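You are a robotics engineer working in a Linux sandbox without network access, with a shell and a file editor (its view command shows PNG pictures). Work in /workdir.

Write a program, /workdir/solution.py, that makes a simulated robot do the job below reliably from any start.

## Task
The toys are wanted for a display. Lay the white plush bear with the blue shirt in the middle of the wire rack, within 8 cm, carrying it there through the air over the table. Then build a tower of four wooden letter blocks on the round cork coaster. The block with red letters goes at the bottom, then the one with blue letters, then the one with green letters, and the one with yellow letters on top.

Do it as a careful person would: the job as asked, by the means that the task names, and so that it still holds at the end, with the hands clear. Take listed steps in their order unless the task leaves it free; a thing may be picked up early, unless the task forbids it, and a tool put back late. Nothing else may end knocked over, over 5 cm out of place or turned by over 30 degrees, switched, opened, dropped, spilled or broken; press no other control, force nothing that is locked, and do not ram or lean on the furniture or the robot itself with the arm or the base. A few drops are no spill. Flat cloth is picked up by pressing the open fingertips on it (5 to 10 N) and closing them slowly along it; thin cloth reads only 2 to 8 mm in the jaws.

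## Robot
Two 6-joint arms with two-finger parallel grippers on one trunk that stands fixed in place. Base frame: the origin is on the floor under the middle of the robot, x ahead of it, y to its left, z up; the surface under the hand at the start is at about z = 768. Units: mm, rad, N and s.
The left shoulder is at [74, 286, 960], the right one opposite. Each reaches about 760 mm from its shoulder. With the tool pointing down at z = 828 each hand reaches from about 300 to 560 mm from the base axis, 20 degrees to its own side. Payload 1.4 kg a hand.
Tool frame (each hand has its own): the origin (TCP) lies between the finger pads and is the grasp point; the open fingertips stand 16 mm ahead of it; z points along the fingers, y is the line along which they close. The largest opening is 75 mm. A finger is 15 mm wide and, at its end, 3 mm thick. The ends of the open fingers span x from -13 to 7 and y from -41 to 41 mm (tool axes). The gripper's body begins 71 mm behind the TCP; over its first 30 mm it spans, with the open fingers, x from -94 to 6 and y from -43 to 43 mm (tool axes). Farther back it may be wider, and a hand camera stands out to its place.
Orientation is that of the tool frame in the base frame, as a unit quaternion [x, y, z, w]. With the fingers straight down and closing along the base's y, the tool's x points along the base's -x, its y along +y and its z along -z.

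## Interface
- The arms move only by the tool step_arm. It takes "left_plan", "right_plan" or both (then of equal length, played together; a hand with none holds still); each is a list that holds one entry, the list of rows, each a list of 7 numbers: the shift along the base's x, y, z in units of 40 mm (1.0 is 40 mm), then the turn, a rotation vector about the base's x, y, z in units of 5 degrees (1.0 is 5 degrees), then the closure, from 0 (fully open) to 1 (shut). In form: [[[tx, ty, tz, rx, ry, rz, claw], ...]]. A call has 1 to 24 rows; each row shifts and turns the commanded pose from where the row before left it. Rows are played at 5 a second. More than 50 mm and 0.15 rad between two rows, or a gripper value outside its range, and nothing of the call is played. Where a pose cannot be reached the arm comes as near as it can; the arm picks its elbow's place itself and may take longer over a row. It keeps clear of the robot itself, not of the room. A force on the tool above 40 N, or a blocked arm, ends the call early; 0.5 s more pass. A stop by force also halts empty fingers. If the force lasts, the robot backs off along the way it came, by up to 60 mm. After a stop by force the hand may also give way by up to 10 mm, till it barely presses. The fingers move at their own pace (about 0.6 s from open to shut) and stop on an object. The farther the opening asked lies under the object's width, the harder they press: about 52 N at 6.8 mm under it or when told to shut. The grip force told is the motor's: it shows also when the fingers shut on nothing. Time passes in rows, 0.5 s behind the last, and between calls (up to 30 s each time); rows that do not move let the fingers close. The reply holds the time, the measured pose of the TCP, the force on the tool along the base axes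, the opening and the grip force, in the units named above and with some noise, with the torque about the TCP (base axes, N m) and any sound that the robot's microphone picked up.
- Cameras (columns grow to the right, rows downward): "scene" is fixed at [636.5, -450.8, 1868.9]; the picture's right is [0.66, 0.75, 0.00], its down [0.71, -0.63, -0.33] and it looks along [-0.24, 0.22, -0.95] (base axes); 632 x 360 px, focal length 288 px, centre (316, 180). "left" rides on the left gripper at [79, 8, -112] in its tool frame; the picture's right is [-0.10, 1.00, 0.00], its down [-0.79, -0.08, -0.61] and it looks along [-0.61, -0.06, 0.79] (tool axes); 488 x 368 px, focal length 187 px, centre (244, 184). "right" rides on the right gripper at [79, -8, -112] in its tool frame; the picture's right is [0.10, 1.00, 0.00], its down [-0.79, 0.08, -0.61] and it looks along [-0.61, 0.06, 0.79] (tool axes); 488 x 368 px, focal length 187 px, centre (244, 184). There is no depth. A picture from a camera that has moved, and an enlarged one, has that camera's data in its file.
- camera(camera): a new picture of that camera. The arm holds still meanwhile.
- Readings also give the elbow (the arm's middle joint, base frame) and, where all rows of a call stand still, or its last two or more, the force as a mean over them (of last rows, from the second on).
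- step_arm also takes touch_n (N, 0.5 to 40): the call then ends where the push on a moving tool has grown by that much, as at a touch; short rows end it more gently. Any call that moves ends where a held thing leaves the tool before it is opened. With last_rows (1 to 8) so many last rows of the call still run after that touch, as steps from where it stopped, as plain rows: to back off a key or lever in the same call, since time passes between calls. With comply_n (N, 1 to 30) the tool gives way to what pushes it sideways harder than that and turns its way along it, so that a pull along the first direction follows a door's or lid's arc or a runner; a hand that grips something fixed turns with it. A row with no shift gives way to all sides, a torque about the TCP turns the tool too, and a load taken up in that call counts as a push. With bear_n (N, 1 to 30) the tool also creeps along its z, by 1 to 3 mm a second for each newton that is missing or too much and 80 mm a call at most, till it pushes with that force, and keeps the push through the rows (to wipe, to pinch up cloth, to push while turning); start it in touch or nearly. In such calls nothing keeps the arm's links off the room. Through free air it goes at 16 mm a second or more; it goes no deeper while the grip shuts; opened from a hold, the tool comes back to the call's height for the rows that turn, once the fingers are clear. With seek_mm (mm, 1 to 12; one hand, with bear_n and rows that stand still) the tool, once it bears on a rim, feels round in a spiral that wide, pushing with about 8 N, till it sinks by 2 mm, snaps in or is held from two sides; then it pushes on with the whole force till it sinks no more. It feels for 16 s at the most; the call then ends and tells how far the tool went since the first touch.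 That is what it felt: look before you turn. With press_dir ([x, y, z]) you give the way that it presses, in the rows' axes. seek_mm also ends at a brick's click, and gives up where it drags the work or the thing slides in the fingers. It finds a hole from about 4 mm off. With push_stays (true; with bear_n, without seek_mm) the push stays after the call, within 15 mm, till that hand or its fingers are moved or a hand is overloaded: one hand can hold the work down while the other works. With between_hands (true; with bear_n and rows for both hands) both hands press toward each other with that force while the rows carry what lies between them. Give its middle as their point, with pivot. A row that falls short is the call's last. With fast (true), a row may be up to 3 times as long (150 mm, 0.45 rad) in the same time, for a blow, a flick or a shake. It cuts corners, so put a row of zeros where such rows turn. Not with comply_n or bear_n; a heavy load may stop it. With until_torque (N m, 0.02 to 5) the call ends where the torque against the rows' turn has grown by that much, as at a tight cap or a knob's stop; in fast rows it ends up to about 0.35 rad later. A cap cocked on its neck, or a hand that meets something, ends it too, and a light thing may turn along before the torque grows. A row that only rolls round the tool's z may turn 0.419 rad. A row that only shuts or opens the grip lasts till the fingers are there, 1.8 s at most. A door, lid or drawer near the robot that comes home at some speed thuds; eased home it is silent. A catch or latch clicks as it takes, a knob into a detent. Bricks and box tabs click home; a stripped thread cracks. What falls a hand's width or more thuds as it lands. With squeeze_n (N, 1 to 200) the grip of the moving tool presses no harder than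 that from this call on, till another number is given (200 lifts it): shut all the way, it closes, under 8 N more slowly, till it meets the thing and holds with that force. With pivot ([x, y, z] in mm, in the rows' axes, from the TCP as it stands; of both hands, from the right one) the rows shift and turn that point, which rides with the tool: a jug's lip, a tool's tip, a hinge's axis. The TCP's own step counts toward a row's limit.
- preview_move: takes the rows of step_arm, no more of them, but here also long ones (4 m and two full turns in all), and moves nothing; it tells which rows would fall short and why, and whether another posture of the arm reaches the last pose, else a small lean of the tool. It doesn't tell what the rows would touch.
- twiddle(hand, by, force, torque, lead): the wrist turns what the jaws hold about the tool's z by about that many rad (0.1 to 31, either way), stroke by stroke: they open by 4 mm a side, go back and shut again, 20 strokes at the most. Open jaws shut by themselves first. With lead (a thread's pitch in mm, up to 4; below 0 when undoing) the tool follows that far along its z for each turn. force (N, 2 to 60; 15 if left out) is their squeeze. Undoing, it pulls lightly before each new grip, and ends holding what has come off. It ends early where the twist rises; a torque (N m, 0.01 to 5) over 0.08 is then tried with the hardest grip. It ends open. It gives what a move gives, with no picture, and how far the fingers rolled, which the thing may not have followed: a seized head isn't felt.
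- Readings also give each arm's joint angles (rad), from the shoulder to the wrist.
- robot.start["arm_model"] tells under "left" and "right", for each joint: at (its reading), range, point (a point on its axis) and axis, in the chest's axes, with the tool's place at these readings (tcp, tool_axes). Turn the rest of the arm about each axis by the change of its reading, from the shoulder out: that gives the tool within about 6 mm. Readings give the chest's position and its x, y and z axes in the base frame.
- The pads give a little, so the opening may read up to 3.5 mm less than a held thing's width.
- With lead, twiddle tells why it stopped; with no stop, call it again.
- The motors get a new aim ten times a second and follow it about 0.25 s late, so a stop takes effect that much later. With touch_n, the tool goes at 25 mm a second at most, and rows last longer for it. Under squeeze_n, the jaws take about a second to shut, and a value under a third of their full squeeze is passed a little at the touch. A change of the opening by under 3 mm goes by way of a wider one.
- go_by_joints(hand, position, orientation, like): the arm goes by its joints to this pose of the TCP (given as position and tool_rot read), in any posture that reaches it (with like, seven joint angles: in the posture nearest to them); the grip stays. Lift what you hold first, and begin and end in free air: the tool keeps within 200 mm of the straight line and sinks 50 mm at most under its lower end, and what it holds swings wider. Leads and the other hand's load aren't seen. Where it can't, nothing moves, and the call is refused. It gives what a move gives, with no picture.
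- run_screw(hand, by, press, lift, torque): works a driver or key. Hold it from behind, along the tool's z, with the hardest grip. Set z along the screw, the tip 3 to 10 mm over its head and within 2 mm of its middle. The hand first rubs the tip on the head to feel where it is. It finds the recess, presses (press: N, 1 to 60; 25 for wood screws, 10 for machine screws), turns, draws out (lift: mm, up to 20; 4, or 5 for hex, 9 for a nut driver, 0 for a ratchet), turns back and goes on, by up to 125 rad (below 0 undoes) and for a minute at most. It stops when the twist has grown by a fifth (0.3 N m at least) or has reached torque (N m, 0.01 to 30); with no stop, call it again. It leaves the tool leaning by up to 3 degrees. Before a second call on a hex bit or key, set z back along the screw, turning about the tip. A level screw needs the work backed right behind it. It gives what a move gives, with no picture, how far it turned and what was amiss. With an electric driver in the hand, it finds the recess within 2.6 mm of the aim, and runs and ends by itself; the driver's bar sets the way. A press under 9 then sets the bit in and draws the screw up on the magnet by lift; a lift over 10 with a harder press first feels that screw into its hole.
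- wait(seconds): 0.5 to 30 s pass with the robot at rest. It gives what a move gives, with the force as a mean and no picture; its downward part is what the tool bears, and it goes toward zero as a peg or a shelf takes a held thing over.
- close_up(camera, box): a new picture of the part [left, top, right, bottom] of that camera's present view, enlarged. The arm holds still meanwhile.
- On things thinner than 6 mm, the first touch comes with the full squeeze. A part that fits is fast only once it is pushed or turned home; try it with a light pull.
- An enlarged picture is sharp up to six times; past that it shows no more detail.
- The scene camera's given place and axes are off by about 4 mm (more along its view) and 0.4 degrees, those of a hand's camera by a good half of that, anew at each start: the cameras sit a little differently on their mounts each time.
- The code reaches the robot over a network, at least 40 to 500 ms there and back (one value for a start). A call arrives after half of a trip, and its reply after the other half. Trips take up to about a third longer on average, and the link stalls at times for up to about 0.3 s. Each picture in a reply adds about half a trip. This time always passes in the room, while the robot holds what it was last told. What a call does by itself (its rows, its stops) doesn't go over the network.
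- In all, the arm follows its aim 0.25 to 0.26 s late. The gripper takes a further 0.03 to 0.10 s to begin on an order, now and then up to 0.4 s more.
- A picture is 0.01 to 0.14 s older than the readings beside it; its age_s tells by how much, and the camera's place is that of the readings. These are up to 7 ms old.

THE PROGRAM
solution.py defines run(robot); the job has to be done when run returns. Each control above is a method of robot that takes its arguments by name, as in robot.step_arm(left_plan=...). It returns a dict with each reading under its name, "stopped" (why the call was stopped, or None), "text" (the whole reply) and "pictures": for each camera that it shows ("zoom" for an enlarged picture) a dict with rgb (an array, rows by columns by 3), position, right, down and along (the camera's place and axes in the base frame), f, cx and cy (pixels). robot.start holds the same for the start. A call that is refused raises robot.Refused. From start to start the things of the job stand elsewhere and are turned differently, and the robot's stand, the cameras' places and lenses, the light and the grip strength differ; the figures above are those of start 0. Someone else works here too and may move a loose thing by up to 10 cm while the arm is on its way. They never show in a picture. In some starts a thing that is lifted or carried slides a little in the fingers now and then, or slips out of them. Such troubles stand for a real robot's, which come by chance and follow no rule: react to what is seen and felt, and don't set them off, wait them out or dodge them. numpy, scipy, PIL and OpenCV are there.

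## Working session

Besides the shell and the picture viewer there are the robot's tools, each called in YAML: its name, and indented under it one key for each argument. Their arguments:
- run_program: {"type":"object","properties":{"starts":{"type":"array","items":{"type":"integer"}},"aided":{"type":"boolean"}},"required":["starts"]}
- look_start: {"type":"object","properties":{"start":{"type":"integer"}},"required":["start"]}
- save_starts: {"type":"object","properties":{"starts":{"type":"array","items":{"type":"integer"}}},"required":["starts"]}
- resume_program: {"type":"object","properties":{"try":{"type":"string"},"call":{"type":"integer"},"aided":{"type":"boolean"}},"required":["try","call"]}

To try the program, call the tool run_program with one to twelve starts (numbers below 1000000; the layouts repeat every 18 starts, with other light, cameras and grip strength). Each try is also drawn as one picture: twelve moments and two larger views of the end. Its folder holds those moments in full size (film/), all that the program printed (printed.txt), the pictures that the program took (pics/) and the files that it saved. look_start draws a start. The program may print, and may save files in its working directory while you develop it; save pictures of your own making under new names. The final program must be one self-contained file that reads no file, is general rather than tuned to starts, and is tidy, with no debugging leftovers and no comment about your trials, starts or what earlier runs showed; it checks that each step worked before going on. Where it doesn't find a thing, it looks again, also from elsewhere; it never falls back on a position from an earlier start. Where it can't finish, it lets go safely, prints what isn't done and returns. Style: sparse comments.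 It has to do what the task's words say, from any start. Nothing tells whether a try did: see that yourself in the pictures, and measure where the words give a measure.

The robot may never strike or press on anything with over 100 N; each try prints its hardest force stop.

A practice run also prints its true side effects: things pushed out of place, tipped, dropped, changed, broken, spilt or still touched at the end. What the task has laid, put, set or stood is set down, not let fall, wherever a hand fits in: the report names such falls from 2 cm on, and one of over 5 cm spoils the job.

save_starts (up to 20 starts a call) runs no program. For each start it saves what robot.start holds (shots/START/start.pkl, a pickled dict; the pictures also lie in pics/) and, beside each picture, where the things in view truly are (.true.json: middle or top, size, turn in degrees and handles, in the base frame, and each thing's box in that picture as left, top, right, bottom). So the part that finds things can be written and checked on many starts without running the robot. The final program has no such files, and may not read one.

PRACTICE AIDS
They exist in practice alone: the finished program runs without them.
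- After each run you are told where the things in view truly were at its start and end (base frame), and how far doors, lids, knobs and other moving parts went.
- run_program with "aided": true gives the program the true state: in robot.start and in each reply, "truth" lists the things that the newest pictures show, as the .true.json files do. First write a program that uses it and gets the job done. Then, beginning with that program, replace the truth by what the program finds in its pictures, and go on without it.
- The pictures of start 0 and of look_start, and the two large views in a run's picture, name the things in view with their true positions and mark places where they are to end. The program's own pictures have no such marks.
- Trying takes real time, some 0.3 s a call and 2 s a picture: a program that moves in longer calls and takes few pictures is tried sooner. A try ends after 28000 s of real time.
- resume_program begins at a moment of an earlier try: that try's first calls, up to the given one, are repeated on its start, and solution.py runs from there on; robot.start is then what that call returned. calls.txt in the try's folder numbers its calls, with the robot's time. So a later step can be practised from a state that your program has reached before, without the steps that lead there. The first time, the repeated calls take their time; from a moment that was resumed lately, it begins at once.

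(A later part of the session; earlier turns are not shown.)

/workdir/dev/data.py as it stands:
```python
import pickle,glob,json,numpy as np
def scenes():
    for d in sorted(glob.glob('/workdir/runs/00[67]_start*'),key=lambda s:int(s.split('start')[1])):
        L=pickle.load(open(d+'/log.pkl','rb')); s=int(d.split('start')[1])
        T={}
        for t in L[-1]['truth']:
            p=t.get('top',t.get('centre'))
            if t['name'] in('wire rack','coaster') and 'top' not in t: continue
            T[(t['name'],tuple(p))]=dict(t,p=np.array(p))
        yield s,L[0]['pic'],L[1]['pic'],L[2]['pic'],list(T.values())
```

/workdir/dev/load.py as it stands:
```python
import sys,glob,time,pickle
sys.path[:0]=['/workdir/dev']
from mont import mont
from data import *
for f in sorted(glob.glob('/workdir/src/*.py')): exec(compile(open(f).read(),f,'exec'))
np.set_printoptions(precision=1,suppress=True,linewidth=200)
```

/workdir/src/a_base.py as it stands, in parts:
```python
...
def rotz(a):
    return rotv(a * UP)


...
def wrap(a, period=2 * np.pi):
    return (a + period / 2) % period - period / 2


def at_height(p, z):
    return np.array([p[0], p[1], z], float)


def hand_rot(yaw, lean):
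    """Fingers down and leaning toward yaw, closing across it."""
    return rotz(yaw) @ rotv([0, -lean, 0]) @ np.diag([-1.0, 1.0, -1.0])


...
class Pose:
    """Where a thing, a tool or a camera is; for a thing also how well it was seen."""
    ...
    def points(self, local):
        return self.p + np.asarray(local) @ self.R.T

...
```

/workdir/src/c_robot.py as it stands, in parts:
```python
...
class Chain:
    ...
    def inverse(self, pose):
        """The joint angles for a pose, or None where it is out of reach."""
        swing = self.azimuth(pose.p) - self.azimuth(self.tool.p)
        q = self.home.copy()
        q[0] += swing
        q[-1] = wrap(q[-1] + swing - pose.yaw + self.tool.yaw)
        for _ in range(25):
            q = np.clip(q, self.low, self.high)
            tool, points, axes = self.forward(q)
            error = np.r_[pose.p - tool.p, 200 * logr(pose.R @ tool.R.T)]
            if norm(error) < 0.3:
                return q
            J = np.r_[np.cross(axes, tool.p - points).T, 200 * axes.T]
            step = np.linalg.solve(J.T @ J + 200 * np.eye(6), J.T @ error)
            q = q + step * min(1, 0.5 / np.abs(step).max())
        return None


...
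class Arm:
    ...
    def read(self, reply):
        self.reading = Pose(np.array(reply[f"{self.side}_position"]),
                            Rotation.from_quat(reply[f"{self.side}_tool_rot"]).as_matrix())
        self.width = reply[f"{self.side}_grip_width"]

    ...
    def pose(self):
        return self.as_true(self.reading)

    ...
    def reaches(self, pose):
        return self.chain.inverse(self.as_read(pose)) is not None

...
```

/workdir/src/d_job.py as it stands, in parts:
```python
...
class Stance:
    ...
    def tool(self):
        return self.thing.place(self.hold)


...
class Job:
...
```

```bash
            self.travel(goal, posts, lowest=TABLE + 170)


E
cat > src/d_job.py <<'E'
# ---------------------------------------------------------------- the job

@dataclass
class Stance:
    """A way to have the tool at a thing."""
    cost: float
    thing: Pose
    hold: Pose
    width: float

    @property
    def tool(self):
        return self.thing.place(self.hold)


def block_hold(lean):
    return Pose(6 * UP, hand_rot(0, lean))


def bear_hold(lean, yaw):
    return Pose(np.array([-5.0, 0, 0]), hand_rot(yaw, lean))


def quarter_turns(block):
    return [block.turned(k * np.pi / 2) for k in range(4)]


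def best_stance(arm, things, hold, size, posts, headroom):
    """The roomiest way within reach to have the tool, at this hold, on one of the thing's poses."""
    stances = []
    for thing in things:
        tool = thing.place(hold)
        askew = abs(wrap(tool.yaw + np.pi - arm.chain.azimuth(tool.p)))
        for width in (OPEN, 62, 52):
            room = min(clearance(tool.points(np.vstack(hand_parts(width))), posts), (width - size) / 2 + 2, 22)
            cost = 22 - room + 6 * max(7 - room, 0) + 2 * askew ** 2 + thing.apart(things[0]) / 3
            if room > 0:
                stances.append(Stance(cost, thing, hold, width))
    tried = []
    for stance in sorted(stances, key=lambda s: s.cost):
        if stance.thing not in tried:
            tried.append(stance.thing)
            if arm.reaches(stance.tool.raised(headroom)) and arm.reaches(stance.tool):
                return stance
    return None


class Job:
    def __init__(self, robot):
        self.scene = Camera(robot, "scene")
        self.arms = [Arm(robot, side) for side in ("left", "right")]
        self.bear = self.rack = self.coaster = None
        self.loose, self.tower, self.blanks = [], [], []
        self.bear_laid = False
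        self.setbacks, self.chance = 0, np.random.default_rng(0)

    def posts(self, without=None, above=TABLE):
        kinds = [(self.bear, bear_posts), (self.rack, rack_posts), (self.coaster, coaster_posts)]
        kinds += [(block, block_posts) for block in self.loose + self.tower]
        return [post for thing, shape in kinds if thing and thing is not without
                for post in shape(thing) if post.p[2] > above + 2]

    def missing_colours(self):
        return [colour for colour in ORDER if all(b.colour != colour for b in self.loose + self.tower)]

    def left_to_do(self):
        steps = [] if self.bear_laid else ["lay the bear in the rack"]
        return steps + [f"stack the {colour} block" for colour in ORDER[len(self.tower):]]

    # ------------------------------------------------------------ finding things

    def views(self, area):
        """Views of the table from the fixed camera and then, while more are asked for, from the hands."""
        for part in (area, IN_REACH):
            yield self.scene, self.scene.scan(part), part
        for arm in self.arms:
            for azimuth in np.radians([45, -5, -50]) * arm.sign:
                spot = at_height(arm.chain.points[0], TABLE + 230) + rotz(azimuth) @ [390, 0, 0]
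                arm.travel(Pose(spot, hand_rot(azimuth, 0.6)), self.posts(), lowest=TABLE + 200)
                self.true_up_nearby(arm)
                yield arm.camera, arm.camera.scan(around(spot, 280)), around(spot, 280)
            arm.park(self.posts())

    def survey(self):
        """Find what the next step needs, with the arms out of the picture."""
        for arm in self.arms:
            arm.park(self.posts())
        with_bear = not self.bear_laid or len(self.tower) == len(ORDER)
        known, self.loose = self.loose, []
        bear = rack = coaster = top_seen = None
        for camera, view, area in self.views(RIGHT_AND_FRONT if with_bear else FRONT):
            if view is None:
                continue
            if with_bear:
                self.rack = (rack := rack or find_rack(view, area)) or self.rack
                self.bear = (bear := bear or self.locate_bear(view, area)) or self.bear
            if not self.tower:
                self.coaster = (coaster := coaster or self.locate_coaster(camera, view, area)) or self.coaster
            top_seen = self.locate_blocks(camera, view, area, known) or top_seen
            lost = [name for name, thing in (("bear", bear), ("rack", rack)) if with_bear and not thing]
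            lost += [] if coaster or self.tower else ["coaster"]
            lost += [f"{colour} block" for colour in ORDER[len(self.tower):][:1]
                     if all(block.colour not in (colour, None) for block in self.loose)]
            if not lost:
                break
        if self.tower and not top_seen and not self.strays() and not self.inspect(self.tower[-1], [self.tower[-1].colour]):
            raise Setback(f"the {self.tower.pop().colour} block is no longer on the tower")
        if lost:
            raise Setback("not found: " + ", ".join(lost))
        if with_bear and self.bear.apart(self.rack) > 55:
            self.bear_laid = False

    def locate_bear(self, view, area):
        bear = find_bear(view, area)
        if bear and self.rack and (np.abs(self.rack.local(bear).p[:2]) < RACK_HALF).all():
            bear.p = view.onto(bear.p, bear.p[2] + RACK_FLOOR)
        return bear

    def locate_coaster(self, camera, view, area):
        coaster = find_coaster(view, area)
        if coaster:
            near = camera.look(coaster.p, 70)
            fit = fit_coaster(near, coaster)
            coaster.p = near.onto(fit.p, coaster.p[2]) if fit else coaster.p
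        return coaster

    def locate_blocks(self, camera, view, area, known):
        """Add the loose blocks in the view. Tells whether it shows the tower's top too."""
        def lies_at(top, block, within=9):
            return norm((view.onto(top, block.p[2] + HALF) - block.p)[:2]) < within

        top_seen = False
        for square in find_squares(view, area):
            taken = self.loose + self.tower[:-1]
            if any(lies_at(square.p, block, 28) for block in self.loose) or not in_sight(view, square.p, self.tower[:0]):
                continue
            former = next((b for b in self.tower[-1:] + known if lies_at(square.p, b)), None)
            level = former.p[2] if former else self.resting_level(view, square.p)
            block = Pose(view.onto(square.p, level + HALF) - HALF * UP, square.R, square.score)
            near = camera.look(block.p, 45)
            fit = identify(near, block, ORDER)
            if fit:
                block = Pose(near.onto(fit.points(HALF * UP), level + HALF) - HALF * UP, rotz(fit.yaw), 1, fit.colour)
            if former in self.tower and block.colour in (None, former.colour):
                top_seen = True
                continue
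            if former in self.tower:
                block = block.raised(SIDE)
            elif former:
                block.colour = former.colour
            if block.colour in self.missing_colours():
                self.loose.append(block)
            elif not block.colour and self.may_be_block(view, square, block):
                self.loose.append(block)
        unnamed = [block for block in self.loose if not block.colour][len(self.missing_colours()):]
        self.loose = [block for block in self.loose if block not in unnamed]
        return top_seen

    def may_be_block(self, view, square, block):
        on_bear = self.bear and clearance(block.p[None], bear_posts(self.bear)) < -8
        return (square.score > 0.22 and not on_bear and in_sight(view, square.p, self.tower)
                and all(block.apart(blank) > 12 for blank in self.blanks))

    def resting_level(self, view, top):
        """The height of a block's middle, on the highest thing that would bear it along this line of sight."""
        bases = [(block.raised(HALF), HALF) for block in self.tower[-1:]] + [(self.coaster, COASTER_R)]
        for base, radius in bases:
            if base and norm((view.onto(top, base.p[2] + SIDE) - base.p)[:2]) < radius:
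                return base.p[2] + HALF
        return TABLE + HALF

    def strays(self):
        return [block for block in self.loose if block.apart(self.coaster) < COASTER_R + 8]

    def sight(self, arm, block, reach, colours=None):
        """Find a block in the hand's picture, and put the arm's readings right by it."""
        view = arm.camera.look(block.p, reach + 35)
        for colour in colours or [block.colour]:
            seen = seek_standing(view, replace(block, colour=colour), reach)
            if seen:
                block.colour = colour
                self.true_up(arm, seen, block)
                return True
        return False

    def true_up(self, arm, seen, block):
        seen.R = squared(seen.R, block.R)
        pose = block.place(seen.local(arm.pose))
        if pose.angle(arm.reading) > 0.2:
            block.R = seen.R
        if abs(pose.p[2] - arm.reading.p[2]) > 24:
            block.p = seen.p
            raise Setback(f"the {block.colour} block lies at another height than it seemed")
        arm.true_up(seen, block)

    def true_up_nearby(self, arm):
        whole = arm.camera.whole.hiding(arm.pose.points(part) for part in hand_parts(arm.width)[:3])
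        shown = [block for block in self.loose + self.tower[-1:]
                 if block.colour and whole.shows(block.points(box_points(*[(-22, 22)] * 3, 50)), 10).all()]
        shown.sort(key=arm.pose.apart)
        return any(self.sight(arm, block, 40 + block.apart(arm.pose) / 10) for block in shown[:2])

    def inspect(self, block, colours):
        """Have the nearer hand see whether a block of one of these colours is there."""
        arm = min(self.arms, key=lambda a: norm(a.chain.points[0] - block.p))
        found = False
        for aside in (0, 0.6):
            yaw = arm.chain.azimuth(block.p) + aside
            arm.travel(Pose(block.p + 70 * UP - rotz(yaw) @ [30, 0, 0], hand_rot(yaw, 0.35)), self.posts())
            if found := self.sight(arm, block, 50, colours):
                break
        arm.park(self.posts())
        return found

    def block_of(self, colour):
        for block in [b for b in self.loose if not b.colour]:
            if colour in self.missing_colours() and not self.inspect(block, self.missing_colours()):
                self.loose.remove(block)
                self.blanks.append(block)
        for block in self.loose:
            if block.colour == colour:
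                return block
        raise Setback(f"the {colour} block was not where it seemed to be")

    # ------------------------------------------------------------ planning

    def plan(self, thing, poses, goals, holds, size):
        """The arm and stance that best serve both to take the thing up and to set it down."""
        plans = []
        for arm in self.arms:
            for extra, hold in holds:
                pick = best_stance(arm, poses, hold, size, self.posts(thing, thing.p[2] - HALF), 50)
                place = pick and best_stance(arm, goals, hold, size, self.posts(thing, goals[0].p[2] - HALF), 45)
                if place:
                    whim = 6 * min(self.setbacks, 3) * self.chance.random()
                    plans.append((pick.cost + place.cost + extra + whim, arm, pick))
        return min(plans, key=lambda plan: plan[0], default=(0, None, None))[1:]

    def free_spot(self, block):
        """A place on the table, within both arms' reach, with room round it."""
        spots = box_points((340, 440), (-120, 120), (TABLE + HALF,) * 2, 20)
        room = np.min([post.beside(spots) for post in self.posts(block)], 0)
        merit = np.minimum(room, 70) - np.abs(spots[:, 1]) / 10
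        return Pose(spots[merit.argmax()], rotz(np.pi / 4))

    # ------------------------------------------------------------ the bear

    def bear_goals(self, arm_azimuth):
        out = rotz(arm_azimuth)[:, 0]
        middle = self.rack.p + (NECK_Z + 3) * UP
        return [Pose(middle + offset * out, rotz(arm_azimuth + turn))
                for offset in (0, -20, 20) for turn in np.arange(-np.pi, np.pi, np.pi / 8)]

    def lay_bear(self):
        self.bear_laid = False
        nearer = min(self.arms, key=lambda a: norm(a.chain.points[0] - self.rack.p))
        azimuth = nearer.chain.azimuth(self.rack.p)
        holds = [(20 * lean + 3 * yaw, bear_hold(lean, yaw)) for lean in (0.1, 0.25, 0.4, 0.55) for yaw in (0, np.pi)]
        arm, stance = self.plan(self.bear, [self.bear], self.bear_goals(azimuth), holds, 52)
        if not arm:
            raise Setback("no way to take the bear to the rack")
        self.take_bear(arm, stance.hold)
        for attempt in range(4):
            place = best_stance(arm, self.bear_goals(azimuth), stance.hold, 52, self.posts(self.bear, TABLE + 50), 45)
            if not place:
                raise Setback("no room for the hand in the rack")
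            arm.travel(place.tool.raised(150), self.posts(self.bear), 20)
            if self.rack_stays(arm):
                arm.play([arm.within_reach(place.tool.raised(h)) for h in (125, 100, 75, 60)], 20)
                if self.rack_stays(arm):
                    break
        else:
            raise Setback("the rack does not stay in place")
        self.lower(arm, place.tool)
        self.bear, self.bear_laid = place.thing, True

    def take_bear(self, arm, hold):
        arm.grip(OPEN)
        arm.travel(self.bear.place(hold).raised(130), self.posts())
        self.true_up_nearby(arm)
        for height, leeway in ((75, 45), (45, 20), (0, 20)):
            view = arm.camera.look(self.bear.p, 200)
            seen = find_bear(view, around(self.bear.p, 130), self.bear.p[2] - NECK_Z)
            if not seen or seen.apart(self.bear) > leeway or seen.angle(self.bear) > 0.45:
                raise Setback("the bear has moved")
            if height > 45:
                arm.true_up(replace(seen, R=self.bear.R), self.bear)
            arm.approach(arm.within_reach(self.bear.place(hold).raised(height)))
        if not shows_bear(arm.camera.look(self.bear.p, 200), self.bear):
            raise Setback("the bear is not between the fingers")
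        arm.grip(0)
        if arm.width < 3:
            raise Setback("the fingers missed the bear")
        arm.load = Load(95, 80, arm.pose)
        arm.approach(arm.pose.raised(45))
        carried = arm.pose.place(hold.inverse())
        if not shows_bear(arm.camera.look(carried.p, 200), carried):
            raise Setback("the bear hangs badly")

    def rack_stays(self, arm):
        view = arm.camera.look(self.rack.p, 400)
        view = view.hiding([arm.pose.p + box_points((-45, 45), (-45, 45), (-20, 20), 90) + 35 * arm.pose.R[:, 0]])
        seen = find_rack(view, around(self.rack.p, 290))
        if seen and seen.apart(self.rack) > 35:
            self.rack = seen
            return False
        return True

    def lower(self, arm, tool):
        """Lower the load by touch and let go."""
        if not arm.approach(tool.raised(14), 5, touch=9):
            arm.approach(tool.raised(-2), 2, touch=6)
        arm.grip(OPEN)

    # ------------------------------------------------------------ the blocks

    def stack(self):
        """Put the next block on the tower, or first move a block that is in the way."""
        colour = ORDER[len(self.tower)]
        block = self.block_of(colour)
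        stray = max(self.strays(), key=lambda b: (round(b.p[2]), b is not block), default=block)
        if stray is not block:
            return self.set_aside(stray)
        if self.tower:
            base, goal = self.tower[-1], self.tower[-1].raised(SIDE)
        else:
            farther = max(self.arms, key=lambda a: norm(a.chain.points[0] - self.coaster.p))
            base, goal = self.coaster, Pose(self.coaster.p + HALF * UP, rotz(farther.chain.azimuth(self.coaster.p)))
        arm, stance = self.plan(block, quarter_turns(block), quarter_turns(goal), BLOCK_HOLDS, SIDE)
        if not arm:
            return self.set_aside(block)
        self.take_block(arm, block, stance)
        self.set_on(arm, block, base, goal)

    def set_aside(self, block):
        if not block.colour and not self.inspect(block, self.missing_colours()):
            self.blanks.append(block)
            return
        goals = quarter_turns(self.free_spot(block))
        arm, stance = self.plan(block, quarter_turns(block), goals, BLOCK_HOLDS, SIDE)
        if not arm:
            raise Setback(f"no way to take the {block.colour} block")
        self.take_block(arm, block, stance)
        place = best_stance(arm, goals, self.held(arm).local(arm.pose), SIDE, self.posts(), 45)
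        if not place:
            raise Setback(f"no way to set the {block.colour} block down")
        arm.travel(place.tool.raised(30), self.posts(), 20)
        self.lower(arm, place.tool)

    def take_block(self, arm, block, stance):
        block.R = stance.thing.R
        arm.grip(stance.width)
        arm.travel(stance.tool.raised(80), self.posts())
        if not self.sight(arm, block, 50):
            colour, block.colour = block.colour, None
            raise Setback(f"the {colour} block is not where it was")
        for _ in range(8):
            tool = block.place(stance.hold)
            miss = arm.pose.p - tool.p
            lined_up = norm(miss[:2]) < 3 and arm.pose.angle(tool) < 0.04
            if miss[2] < 4 and norm(miss[:2]) < 6:
                break
            arm.approach(arm.within_reach(tool.raised(0 if lined_up and miss[2] < 60 or miss[2] < 20 else 42)))
            if not self.sight(arm, block, 8):
                raise Setback(f"the {block.colour} block has moved")
        else:
            raise Setback(f"could not line up with the {block.colour} block")
        arm.grip(0)
        if not SIDE - 6 < arm.width < SIDE + 4:
            raise Setback(f"the fingers missed the {block.colour} block")
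        arm.load = Load(24, 26, arm.pose, arm.pose.local(block))
        self.loose.remove(block)

    def held(self, arm, view=None):
        """The block in the fingers, as it sits now."""
        guess = arm.pose.place(arm.load.block)
        view = copy.copy(view or arm.camera.look(guess.p, 50))
        view.hidden = np.zeros_like(view.hidden)
        guess = arm.pose.place(arm.load.block)
        block = fit_cube(view, guess)
        if not block or block.score < 0.8:
            shifts = grid(np.arange(-16, 17, 1.6), (-2, 0, 2), np.arange(-16, 25, 1.6)) @ arm.pose.R.T
            turns = np.outer(np.arange(-0.8, 0.81, 0.1), arm.pose.R[:, 1])
            block = best_of([block, seek_cube(view, guess, shifts, turns)])
        if not block:
            raise Setback(f"the {guess.colour} block is not seen in the fingers")
        block.R = squared(block.R, rotz(arm.pose.yaw + np.pi))
        arm.load.block = arm.pose.local(block)
        return block

    def sight_base(self, arm, view, base, block, reach):
        """Put the arm's readings right by what the held block is to stand on."""
        if base is self.coaster:
            seen = seek_coaster(view, base, reach, [block])
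        elif reach > 8:
            seen = seek_standing(view, base, reach, [block])
        else:
            seen = fit_cube(view, base, [block], (10, 0.01)) or seek_standing(view, base, reach, [block])
        if not seen:
            raise Setback("what the block is to stand on is not where it was")
        arm.true_up(seen, base)

    def set_on(self, arm, block, base, goal):
        """Carry the held block over its base, line it up by eye, set it down and check it."""
        posts = self.posts(above=goal.p[2] - HALF)
        place = best_stance(arm, quarter_turns(goal), arm.load.block.inverse(), SIDE, posts, 45)
        if not place:
            raise Setback("no room for the hand at the tower")
        goal, reach, pushes = place.thing, 22, 0
        arm.travel(place.tool.raised(32), self.posts(), 20)
        for step in range(16):
            view = arm.camera.look(goal.p, 75 if base is self.coaster else 40 + reach)
            self.sight_base(arm, view, base, self.held(arm, view), reach)
            block, reach = arm.pose.place(arm.load.block), 8
            gap, off = block.p[2] - goal.p[2], block.apart(goal)
            lined_up = off < (1.5 + step / 4 if gap > 8 else 4.5) and block.angle(goal) < 0.04
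            if lined_up and (gap < 0.7 or pushes == 3):
                break
            aim = 13 if not lined_up or gap > 22 else 4 if gap > 8 else -1
            pushes = pushes + 1 if aim < 0 else 0
            tool = goal.raised(aim).place(arm.load.block.inverse())
            if not arm.reaches(tool):
                raise Setback("the block has turned too far in the fingers")
            arm.approach(tool if gap > 3 or lined_up else arm.pose.raised(12), 6 if aim > 4 else 2.5)
        else:
            raise Setback("could not line the block up")
        arm.grip(place.width)
        block = Pose(at_height(block.p, goal.p[2]), rotz(block.yaw), colour=block.colour)
        self.tower.append(block)
        arm.approach(arm.pose.raised(45))
        seen = seek_standing(arm.camera.look(block.p, 50), block, 12)
        if not seen or norm(seen.p - block.p) > 8:
            self.loose.append(self.tower.pop())
            raise Setback(f"the {block.colour} block did not stay where it was set")

    # ------------------------------------------------------------ the whole

    def let_go(self, arm):
        """Put a load back where it came from, or else down where it is, and open the fingers."""
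        try:
            if arm.load:
                home = arm.load.home
                arm.travel(home.raised(30), self.posts(self.bear if not arm.load.block else None), 20)
                self.lower(arm, home)
        except Setback:
            if arm.load:
                arm.approach(arm.pose.raised(TABLE + HALF - arm.pose.p[2]), 4, touch=6)
        if arm.claw == 1:
            arm.grip(OPEN)

    def step(self):
        """Do the next thing. Tells whether there was any left."""
        for arm in self.arms:
            self.let_go(arm)
        self.survey()
        if not self.bear_laid:
            self.lay_bear()
        elif len(self.tower) < len(ORDER):
            self.stack()
        else:
            return False
        return True


def run(robot):
    job = Job(robot)
    for _ in range(24):
        to_do = len(job.left_to_do())
        try:
            if not job.step():
                print("Done: the bear lies in the rack and the tower stands on the coaster.")
                return
        except (Setback, robot.Refused) as trouble:
            print(f"Looking again: {trouble}.")
        job.setbacks = 0 if len(job.left_to_do()) < to_do else job.setbacks + 1
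        if job.setbacks > 6:
            break
    for arm in job.arms:
        with suppress(Setback, robot.Refused):
            job.let_go(arm)
        with suppress(Setback, robot.Refused):
            arm.park(job.posts())
    print("Not done: " + (", ".join(job.left_to_do()) or "the last check") + ".")
E
python3 - <<'E'
a=open('/workdir/src/a_base.py').read()
a=a.replace("import copy\n","import copy\nfrom contextlib import suppress\n")
a=a.replace('UP = np.array([0.0, 0.0, 1.0])\n','''UP = np.array([0.0, 0.0, 1.0])
OPEN = 75.0

# Parts of the table to search, as (x0, y0, x1, y1).
FRONT, RIGHT_AND_FRONT, IN_REACH = (130, -420, 670, 400), (130, -900, 730, 400), (100, -950, 780, 950)
''')
open('/workdir/src/a_base.py','w').write(a+"\n\n")
b=open('/workdir/src/b_vision.py').read()
b=b.replace('''def find_rack(view, area):''','''def seek_coaster(view, guess, reach, screens=()):
    fit = fit_coaster(view, guess, screens)
    if reach > 8 and (not fit or fit.score < 0.7):
        starts = [replace(guess, p=guess.p + 11 * rotz(a)[:, 0]) for a in np.arange(6) * np.pi / 3]
        fit = best_of([fit] + [fit_coaster(view, start, screens) for start in starts])
    return fit


def find_rack(view, area):''')
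b+='''

def shows_bear(view, bear):
    """Whether shirt and head are where they would be."""
    shirt = view.sample(view.log, bear.points(box_points((20, 44), (-8, 8), (12, 16), 4)))
    head = view.sample(view.log, bear.points(box_points((-50, -25), (-12, 12), (28, 32), 6)))
    return is_shirt(shirt).mean() > 0.15 and is_fur(head).mean() > 0.4


'''
b=b.replace('''def find_bear(view, area, floor=TABLE):''','''def is_shirt(log):
    return log[..., 0] - log[..., 2] < -0.45


def is_fur(log):
    return (abs(log[..., 0] - log[..., 2]) < 0.35) & (log.min(-1) > np.log(70)) & (log.max(-1) < np.log(255))


def find_bear(view, area, floor=TABLE):''')
b=b.replace('''    warmth = log[..., 0] - log[..., 2]
    blue = cv2.medianBlur(((warmth < -0.45) & shown).astype(np.uint8), 3)
    fur = (abs(warmth) < 0.35) & (log.min(2) > np.log(70)) & (log.max(2) < np.log(255)) & shown
''','''    blue, fur = cv2.medianBlur((is_shirt(log) & shown).astype(np.uint8), 3), is_fur(log) & shown
''')
b=b.replace("best > 0.12))","best > 0.16))").replace("key=lambda t: -t.score)[:7]","key=lambda t: -t.score)[:6]")
open('/workdir/src/b_vision.py','w').write(b)
c=open('/workdir/src/c_robot.py').read()
c=c.replace('''    """What a hand carries: its size about the grip, and the tool's pose where it was taken up."""
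    radius: float
    depth: float
    home: Pose
''','''    """What a hand carries: its size about the grip, where the tool took it up, a block's pose in the tool."""
    radius: float
    depth: float
    home: Pose
    block: Pose = None
''')
open('/workdir/src/c_robot.py','w').write(c)
d=open('/workdir/src/d_job.py').read()
d=d.replace('''def block_hold(lean):
    return Pose(6 * UP, hand_rot(0, lean))


def bear_hold(lean, yaw):
    return Pose(np.array([-5.0, 0, 0]), hand_rot(yaw, lean))
''','''# Poses of the tool in a thing's frame, each with its cost.
BLOCK_HOLDS = [(15 * abs(lean - 0.25), Pose(6 * UP, hand_rot(0, lean))) for lean in (0.1, 0.25, 0.37, 0.5, 0.62)]
BEAR_HOLDS = [(20 * lean + 3 * yaw, Pose(np.array([-5.0, 0, 0]), hand_rot(yaw, lean)))
              for lean in (0.1, 0.25, 0.4, 0.55) for yaw in (0, np.pi)]
''')
d=d.replace('''        holds = [(20 * lean + 3 * yaw, bear_hold(lean, yaw)) for lean in (0.1, 0.25, 0.4, 0.55) for yaw in (0, np.pi)]
''','').replace("self.bear_goals(azimuth), holds, 52)","self.bear_goals(azimuth), BEAR_HOLDS, 52)")
d=d.replace('''            taken = self.loose + self.tower[:-1]
            if any(lies_at(square.p, block, 28) for block in self.loose) or not in_sight(view, square.p, self.tower[:0]):
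''','''            if any(lies_at(square.p, block, 28) for block in self.loose):
''')
open('/workdir/src/d_job.py','w').write(d)
E
cat > dev/debug.py <<'E'


# ======== development tracing
import pickle, time, functools, traceback
np.set_printoptions(precision=1, suppress=True, linewidth=170)
Pose.__repr__ = lambda s: "<%s %s yaw%.0f tilt%.1f s%.2f>" % (s.colour or "", s.p, np.degrees(s.yaw), np.degrees(np.arccos(min(1, abs(s.R[2, 2])))), s.score)
Arm.__repr__ = lambda s: s.side
View.__repr__ = lambda s: "view%d" % getattr(s, "n", -1)
Stance.__repr__ = lambda s: "Stance(%.1f %s w%.0f)" % (s.cost, s.tool, s.width)
_N = [0]; _T = [0.0]; _DUMP = []
def _short(a):
    return "[%d]" % len(a) if isinstance(a, (list, np.ndarray)) and len(a) > 4 else repr(a)
def _trace(owner, name, dump=False, quiet=False):
    f = getattr(owner, name) if owner else globals()[name]
    @functools.wraps(f)
    def g(*a, **k):
        args = copy.deepcopy([x for x in a if not isinstance(x, View)]) if dump else None
        if owner is Job and not quiet: print(">>", name, *[_short(x) for x in a[1:]])
        r = f(*a, **k)
        if owner is not Job or r is not None: print("   %s%s" % ("<< " if owner is Job else "", name), *[_short(x) for x in a[(1 if owner else 0):][:3]], "->", r)
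        if dump:
            v = a[0]; _DUMP.append((name, getattr(v, "n", -1), cv2.imencode(".png", v.rgb)[1], cv2.imencode(".png", v.hidden)[1], (v.eye.p, v.eye.R, v.f, v.centre), _plain(args), _plain(r)))
        return r
    setattr(owner, name, g) if owner else globals().__setitem__(name, g)
def _plain(x):
    if isinstance(x, Pose): return dict(p=x.p, R=x.R, score=x.score, colour=x.colour)
    if isinstance(x, (list, tuple)): return [_plain(y) for y in x]
    return x
_crop = Camera.crop
def _c(s, *a):
    v = _crop(s, *a); _N[0] += 1; v.n = _N[0]; return v
Camera.crop = _c
for n in ("seek_standing", "seek_coaster", "find_rack", "find_bear", "find_coaster", "shows_bear", "identify"): _trace(None, n, True)
for n in ("survey", "lay_bear", "take_bear", "stack", "take_block", "set_on", "set_aside", "inspect", "lower"): _trace(Job, n)
for n in ("plan",): _trace(Job, n, quiet=True)
_held = Job.held
def _h(s, arm, view=None):
    try:
        r = _held(s, arm, view); print("   held", view, r, "in tool", arm.load.block.p); return r
    finally:
        if view: _DUMP.append(("held", view.n, cv2.imencode(".png", view.rgb)[1], cv2.imencode(".png", view.hidden)[1], (view.eye.p, view.eye.R, view.f, view.centre), _plain([arm.pose.place(arm.load.block), arm.pose]), None))
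Job.held = _h
_tu = Arm.true_up
def _t(s, seen, known):
    d = known.p - seen.p; a = np.degrees(logr(known.R @ seen.R.T)); _tu(s, seen, known)
    print("   true_up d", d, a, "s%.2f" % seen.score, "shift", s.shift, "twist", np.degrees(logr(s.twist)), *(("held", s.pose.place(s.load.block)) if s.load and s.load.block else ("tool", s.pose)))
Arm.true_up = _t
class _Spy:
    def __init__(s, r): s.r = r; s.start = r.start; s.Refused = r.Refused; s.calls = 0
    def close_up(s, **k): s.calls += 1; return s.r.close_up(**k)
    def step_arm(s, **k):
        s.calls += 1
        r = s.r.step_arm(**k); side = "left" if "left_plan" in k else "right"
        print("   #%d move t=%.1f %s rows %d at %s w %.1f F %s" % (s.calls, r["t"], side, len(k[side + "_plan"][0]), r[side + "_position"], r[side + "_grip_width"], r[side + "_force"]), r["stopped"] or "",
              *[l for l in r["text"].split("\n") if any(w in l.lower() for w in ("sound", "heard", "short", "reach", "command"))])
        return r
_run = run
def run(robot):
    t0 = time.time(); c0 = time.process_time()
    try: _run(_Spy(robot))
    finally:
        pickle.dump(_DUMP, open("dump.pkl", "wb")); print("real %.0f s, cpu %.0f s, %d pictures" % (time.time() - t0, time.process_time() - c0, _N[0]))
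E
cat > dev/build.sh <<'E'
#!/bin/sh
cd /workdir; cat src/*.py > solution.py; [ "$1" = final ] || cat dev/debug.py >> solution.py; python3 -c "exec(compile(open('solution.py').read(),'s','exec'))"
E
chmod +x dev/build.sh; dev/build.sh
cat > dev/t12.py <<'E'
exec(open('dev/load.py').read())
import types
for s,w,b,r,T in scenes():
    st=pickle.load(open(f'shots/{s%18}/start.pkl','rb'))
    j=Job(types.SimpleNamespace(start=st)); tr=lambda n:[t for t in T if t['name']==n]
    t=tr('wire rack')[0]; j.rack=Pose(t['p'],rotz(np.radians(t['yaw']))); j.bear=Pose(tr('plush toy')[0]['p'],rotz(0.9)); j.coaster=Pose(tr('coaster')[0]['p'],np.eye(3))
    B={tuple(t['p']):t for t in tr('letter block')}
    j.loose=[Pose(t['p'],rotz(np.radians(t['yaw'])),colour=c) for t,c in zip(B.values(),ORDER)]
    t0=time.time()
    az=j.arms[1].chain.azimuth(j.rack.p); arm,stn=j.plan(j.bear,[j.bear],j.bear_goals(az),BEAR_HOLDS,52)
    lean=lambda stn: round(np.degrees(np.arccos(-stn.hold.R[2,2])))
    pl=best_stance(arm,j.bear_goals(az),stn.hold,52,j.posts(j.bear,TABLE+50),45)
    o=f'{s} bear {arm.side} {lean(stn)} c{stn.cost:.0f}/{pl.cost:.0f} off{pl.thing.apart(j.rack):.0f} {time.time()-t0:.1f}s |'
    j.bear=pl.thing
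    far=max(j.arms,key=lambda a:norm(a.chain.points[0]-j.coaster.p)); goal=Pose(j.coaster.p+HALF*UP,rotz(far.chain.azimuth(j.coaster.p)))
    for bl in list(j.loose):
        arm,stn=j.plan(bl,quarter_turns(bl),quarter_turns(goal),BLOCK_HOLDS,SIDE)
        o+=f' {arm.side[0]} {lean(stn)} c{stn.cost:.0f} w{stn.width:.0f} |' if arm else ' NONE |'
        j.loose.remove(bl); j.tower.append(goal); goal=goal.raised(SIDE)
    print(o,'%.1f'%(time.time()-t0))
E
python3 dev/t12.py
```

```text
0 bear right 6 c10/8 off0 2.2s | l 14 c0 w75 | r 14 c0 w75 | r 21 c0 w75 | l 14 c0 w75 | 6.8
1 bear right 6 c9/8 off0 3.0s | l 14 c1 w75 | r 14 c3 w75 | l 14 c0 w75 | l 29 c0 w75 | 7.5
2 bear right 6 c9/8 off0 3.4s | l 14 c0 w75 | l 14 c0 w75 | l 14 c1 w75 | l 14 c1 w75 | 8.1
3 bear right 6 c10/8 off0 3.3s | r 14 c0 w75 | r 14 c1 w75 | r 14 c1 w75 | r 14 c1 w75 | 8.2
4 bear right 6 c10/8 off0 3.4s | l 14 c0 w75 | r 14 c1 w75 | r 14 c0 w75 | r 14 c1 w75 | 7.1
5 bear right 6 c9/8 off0 2.1s | l 14 c0 w75 | l 14 c1 w75 | l 14 c1 w75 | l 14 c0 w75 | 5.4
6 bear right 6 c9/8 off0 1.9s | r 14 c0 w75 | r 14 c2 w75 | l 14 c0 w75 | l 14 c0 w75 | 5.1
7 bear right 6 c9/8 off0 2.4s | l 14 c0 w75 | r 14 c0 w75 | l 14 c1 w75 | l 14 c0 w75 | 6.0
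8 bear right 6 c9/8 off0 2.4s | l 36 c1 w75 | r 6 c4 w75 | l 14 c1 w75 | r 14 c0 w75 | 5.9
27 bear right 6 c10/8 off0 2.4s | l 14 c0 w75 | r 14 c0 w75 | l 21 c1 w75 | l 14 c0 w75 | 6.2
28 bear right 6 c10/8 off0 2.5s | l 36 c1 w75 | r 14 c1 w75 | l 14 c1 w75 | l 14 c1 w75 | 6.7
29 bear right 6 c10/8 off0 1.5s | r 14 c1 w75 | r 14 c0 w75 | l 14 c0 w75 | l 14 c0 w75 | 5.0
30 bear right 6 c10/8 off0 2.5s | l 14 c0 w75 | r 14 c0 w75 | r 14 c0 w75 | l 29 c1 w75 | 6.2
31 bear right 6 c10/8 off0 2.2s | r 14 c1 w75 | r 14 c0 w75 | r 14 c0 w75 | l 14 c13 w52 | 5.8
32 bear right 6 c9/8 off0 2.3s | r 14 c0 w75 | r 14 c1 w75 | l 14 c0 w75 | r 14 c0 w75 | 5.7
33 bear right 6 c9/8 off0 2.5s | l 14 c1 w75 | l 14 c0 w75 | l 14 c1 w75 | l 14 c0 w75 | 6.1
34 bear right 6 c9/8 off0 2.3s | r 14 c4 w75 | r 14 c0 w75 | l 14 c0 w75 | l 14 c0 w75 | 6.2
35 bear right 6 c9/8 off0 2.4s | l 14 c4 w75 | r 14 c1 w75 | r 14 c0 w75 | r 14 c16 w52 | 5.9
```

run_program:
  starts: [0]

```text
start 0: the program ran to its end; ended at 8 s after 1 calls; force stops 0; side effects: none; picture: runs/008_start0/film.png
truly, at the start (base frame, mm): plush toy middle [337.0, -253.0, 797.0]; wire rack top [386.0, -558.0, 778.0], turned -50.0 degrees; letter block middle [256.0, 40.0, 785.0], turned 109.0 degrees; coaster top [285.0, -70.0, 774.0], turned -36.0 degrees; letter block middle [471.0, -187.0, 785.0], turned 33.0 degrees; letter block middle [422.0, 109.0, 785.0], turned 51.0 degrees; letter block middle [416.0, 13.0, 785.0], turned 25.0 degrees; coaster middle [285.0, -70.0, 771.0], turned -36.0 degrees; wire rack middle [386.0, -558.0, 823.0], turned -51.0 degrees
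truly, at the end (base frame, mm): plush toy middle [337.0, -253.0, 797.0]; wire rack top [386.0, -558.0, 778.0], turned -50.0 degrees; letter block middle [256.0, 40.0, 785.0], turned 109.0 degrees; coaster top [285.0, -70.0, 774.0], turned -36.0 degrees; letter block middle [471.0, -187.0, 785.0], turned 33.0 degrees; letter block middle [422.0, 109.0, 785.0], turned 51.0 degrees; letter block middle [416.0, 13.0, 785.0], turned 25.0 degrees; coaster middle [285.0, -70.0, 771.0], turned -36.0 degrees; wire rack middle [386.0, -558.0, 823.0], turned -51.0 degrees
>> survey
Looking again: a place is out of the left arm's reach.
>> survey
Looking again: a place is out of the left arm's reach.
>> survey
Looking again: a place is out of the left arm's reach.
>> survey
Looking again: a place is out of the left arm's reach.
>> survey
Looking again: a place is out of the left arm's reach.
>> survey
Looking again: a place is out of the left arm's reach.
>> survey
Looking again: a place is out of the left arm's reach.
   #1 move t=7.5 right rows 20 at [69.2, -520.2, 999.9] w 74.9 F [0.7, -2.5, 1.6] 
Not done: lay the bear in the rack, stack the red block, stack the blue block, stack the green block, stack the yellow block.
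real 8 s, cpu 3 s, 0 pictures
```

```bash
cd /workdir && python3 - <<'E'
c=open('/workdir/src/c_robot.py').read()
c=c.replace('''        q[0] += swing
        q[-1] = wrap(q[-1] + swing - pose.yaw + self.tool.yaw)
''','''        q[0] += swing * self.axes[0, 2]
        q[-1] = wrap(q[-1] + (pose.yaw - self.tool.yaw - swing) * np.sign(self.axes[-1, 2]))
''')
open('/workdir/src/c_robot.py','w').write(c)
E
dev/build.sh; cat > dev/t13.py <<'E'
exec(open('dev/load.py').read())
import types
st=pickle.load(open(f'shots/0/start.pkl','rb'))
j=Job(types.SimpleNamespace(start=st))
for a in j.arms:
    print(a.chain.axes[[0,-1]])
    for z in (790,900,960,1000):
        o=f'{a.side} z{z} '
        for lean in (0,0.25,0.5):
            for az,rel in ((-0.9*a.sign,0),(1.5*a.sign,0),(0,1.2)):
                ok=[r for r in range(100,700,20) if a.reaches(Pose(at_height(a.chain.points[0],z)+rotz(az)@[r,0,0],hand_rot(az+rel,lean)))]
                o+=f'{min(ok)}-{max(ok)}{"" if len(ok)==(max(ok)-min(ok))//20+1 else "!"} ' if ok else 'none '
            o+='| '
        print(o)
E
python3 dev/t13.py
```

```text
[[ 0.  0. -1.]
 [-0.  0.  1.]]
left z790 100-480 100-480 100-500 | 120-540 120-540 120-520 | 200-600 200-600 120-540 | 
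left z900 100-440 100-440 100-460 | 100-500 100-500 100-500 | 100-580 100-580 100-520 | 
left z960 100-380 100-380 100-400 | 100-480 100-480 100-440 | 100-540 100-540 140-480 | 
left z1000 160-300 160-300 180-320 | 100-440 100-440 160-380 | 100-520 100-520 180-420 | 
[[ 0.  0.  1.]
 [ 0.  0. -1.]]
right z790 100-480 100-480 100-500 | 120-540 120-540 120-520 | 200-600 200-600 120-540 | 
right z900 100-440 100-440 100-460 | 100-500 100-500 100-500 | 100-580 100-580 100-520 | 
right z960 100-380 100-380 100-400 | 100-480 100-480 100-440 | 100-540 100-540 140-480 | 
right z1000 160-300 160-300 180-320 | 100-440 100-440 160-380 | 100-520 100-520 180-440 | 
```

run_program:
  starts: [0]

```text
start 0: the program ran to its end; ended at 318 s after 222 calls; force stops 0; side effects: none; picture: runs/009_start0/film.png
truly, at the start (base frame, mm): plush toy middle [337.0, -253.0, 797.0]; wire rack top [386.0, -558.0, 778.0], turned -50.0 degrees; letter block middle [256.0, 40.0, 785.0], turned 109.0 degrees; coaster top [285.0, -70.0, 774.0], turned -36.0 degrees; letter block middle [471.0, -187.0, 785.0], turned 33.0 degrees; letter block middle [422.0, 109.0, 785.0], turned 51.0 degrees; letter block middle [416.0, 13.0, 785.0], turned 25.0 degrees; coaster middle [285.0, -70.0, 771.0], turned -36.0 degrees; wire rack middle [386.0, -558.0, 823.0], turned -51.0 degrees
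truly, at the end (base frame, mm): plush toy middle [387.0, -540.0, 806.0]; wire rack top [386.0, -558.0, 778.0], turned -50.0 degrees; letter block middle [287.0, -71.0, 791.0], turned 123.0 degrees; coaster top [285.0, -70.0, 774.0], turned -36.0 degrees; letter block middle [286.0, -71.0, 825.0], turned 33.0 degrees; letter block middle [288.0, -72.0, 859.0], turned 33.0 degrees; letter block middle [288.0, -72.0, 893.0], turned 33.0 degrees; wire rack middle [386.0, -558.0, 823.0], turned -51.0 degrees
.1  0. ] [0. 0. 0.] s1.00 shift [11.4 -1.2 -4.7] twist [ 1.4  0.8 -3.9] held <yellow [298.3 -71.9 909.4] yaw33 tilt0.9 s0.99>
   #196 move t=282.7 right rows 5 at [283.8, -67.6, 901.2] w 33.1 F [0.3, -1.9, 0.0] 
   held view117 <yellow [298.3 -71.  896. ] yaw33 tilt0.7 s0.96> in tool [-1.9 -3.6  0.8]
   true_up d [ 0.  -0.1  1. ] [-0.  0.  0.] s1.00 shift [11.4 -1.3 -3.7] twist [ 1.4  0.9 -3.9] held <yellow [298.4 -71.1 897. ] yaw33 tilt0.6 s0.96>
   #198 move t=284.0 right rows 2 at [283.9, -67.1, 898.1] w 33.1 F [-0.2, -0.9, 0.0] 
   held view118 <yellow [298.3 -70.7 894.2] yaw33 tilt0.2 s0.99> in tool [-1.4 -3.6  0.5]
   true_up d [-0.4 -0.5  0.1] [ 0. -0. -0.] s1.00 shift [11.  -1.8 -3.6] twist [ 1.4  0.8 -3.9] held <yellow [297.9 -71.2 894.3] yaw33 tilt0.2 s0.99>
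   #200 move t=285.1 right rows 1 at [284.3, -66.8, 897.3] w 33.1 F [0.5, 0.5, 2.6] 
   held view119 <yellow [298.1 -70.9 893.6] yaw33 tilt0.2 s0.96> in tool [-1.4 -3.7  0.5]
   true_up d [ 0.2 -0.1 -0. ] [ 0.  -0.1  0. ] s1.00 shift [11.2 -1.9 -3.6] twist [ 1.4  0.7 -3.9] held <yellow [298.2 -71.  893.6] yaw33 tilt0.2 s0.96>
   #202 move t=286.6 right rows 2 at [284.4, -66.9, 897.2] w 74.7 F [-0.2, -0.2, 1.5] 
   #203 move t=288.2 right rows 5 at [283.2, -69.0, 931.8] w 74.7 F [-0.4, -0.1, -2.2] 
   seek_standing view120 <yellow [298.2 -71.  893. ] yaw33 tilt0.0 s0.00> 12 -> <yellow [298.9 -71.8 894.6] yaw33 tilt0.2 s1.00>
>> survey
   #205 move t=294.0 right rows 24 at [58.1, -522.0, 1002.4] w 74.7 F [0.2, -4.3, 1.8] 
   #206 move t=295.1 right rows 2 at [57.5, -521.2, 1002.5] w 74.7 F [0.7, -1.0, 0.0] 
   find_rack view-1 (130, -900, 730, 400) -> < [ 398. -560.  778.] yaw128 tilt0.0 s0.25>
   find_bear view-1 (130, -900, 730, 400) -> < [ 394. -542.  798.] yaw-24 tilt0.0 s1.96>
   identify view132 < [300.4 -70.3 893. ] yaw30 tilt0.0 s0.39> ('red', 'blue', 'green', 'yellow') -> <yellow [305.2 -76.2 908.3] yaw33 tilt0.2 s0.89>
   identify view133 < [296.9 -72.1 791. ] yaw35 tilt0.0 s0.38> ('red', 'blue', 'green', 'yellow') -> <red [300.4 -71.2 795.1] yaw33 tilt0.9 s0.56>
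   identify view134 < [ 347.5 -490.   785. ] yaw35 tilt0.0 s0.25> ('red', 'blue', 'green', 'yellow') -> None
   identify view135 < [277.  -47.3 791. ] yaw35 tilt0.0 s0.22> ('red', 'blue', 'green', 'yellow') -> None
   identify view136 < [ 331.2 -536.2  785. ] yaw10 tilt0.0 s0.17> ('red', 'blue', 'green', 'yellow') -> None
Done: the bear lies in the rack and the tower stands on the coaster.
real 468 s, cpu 101 s, 136 pictures
```

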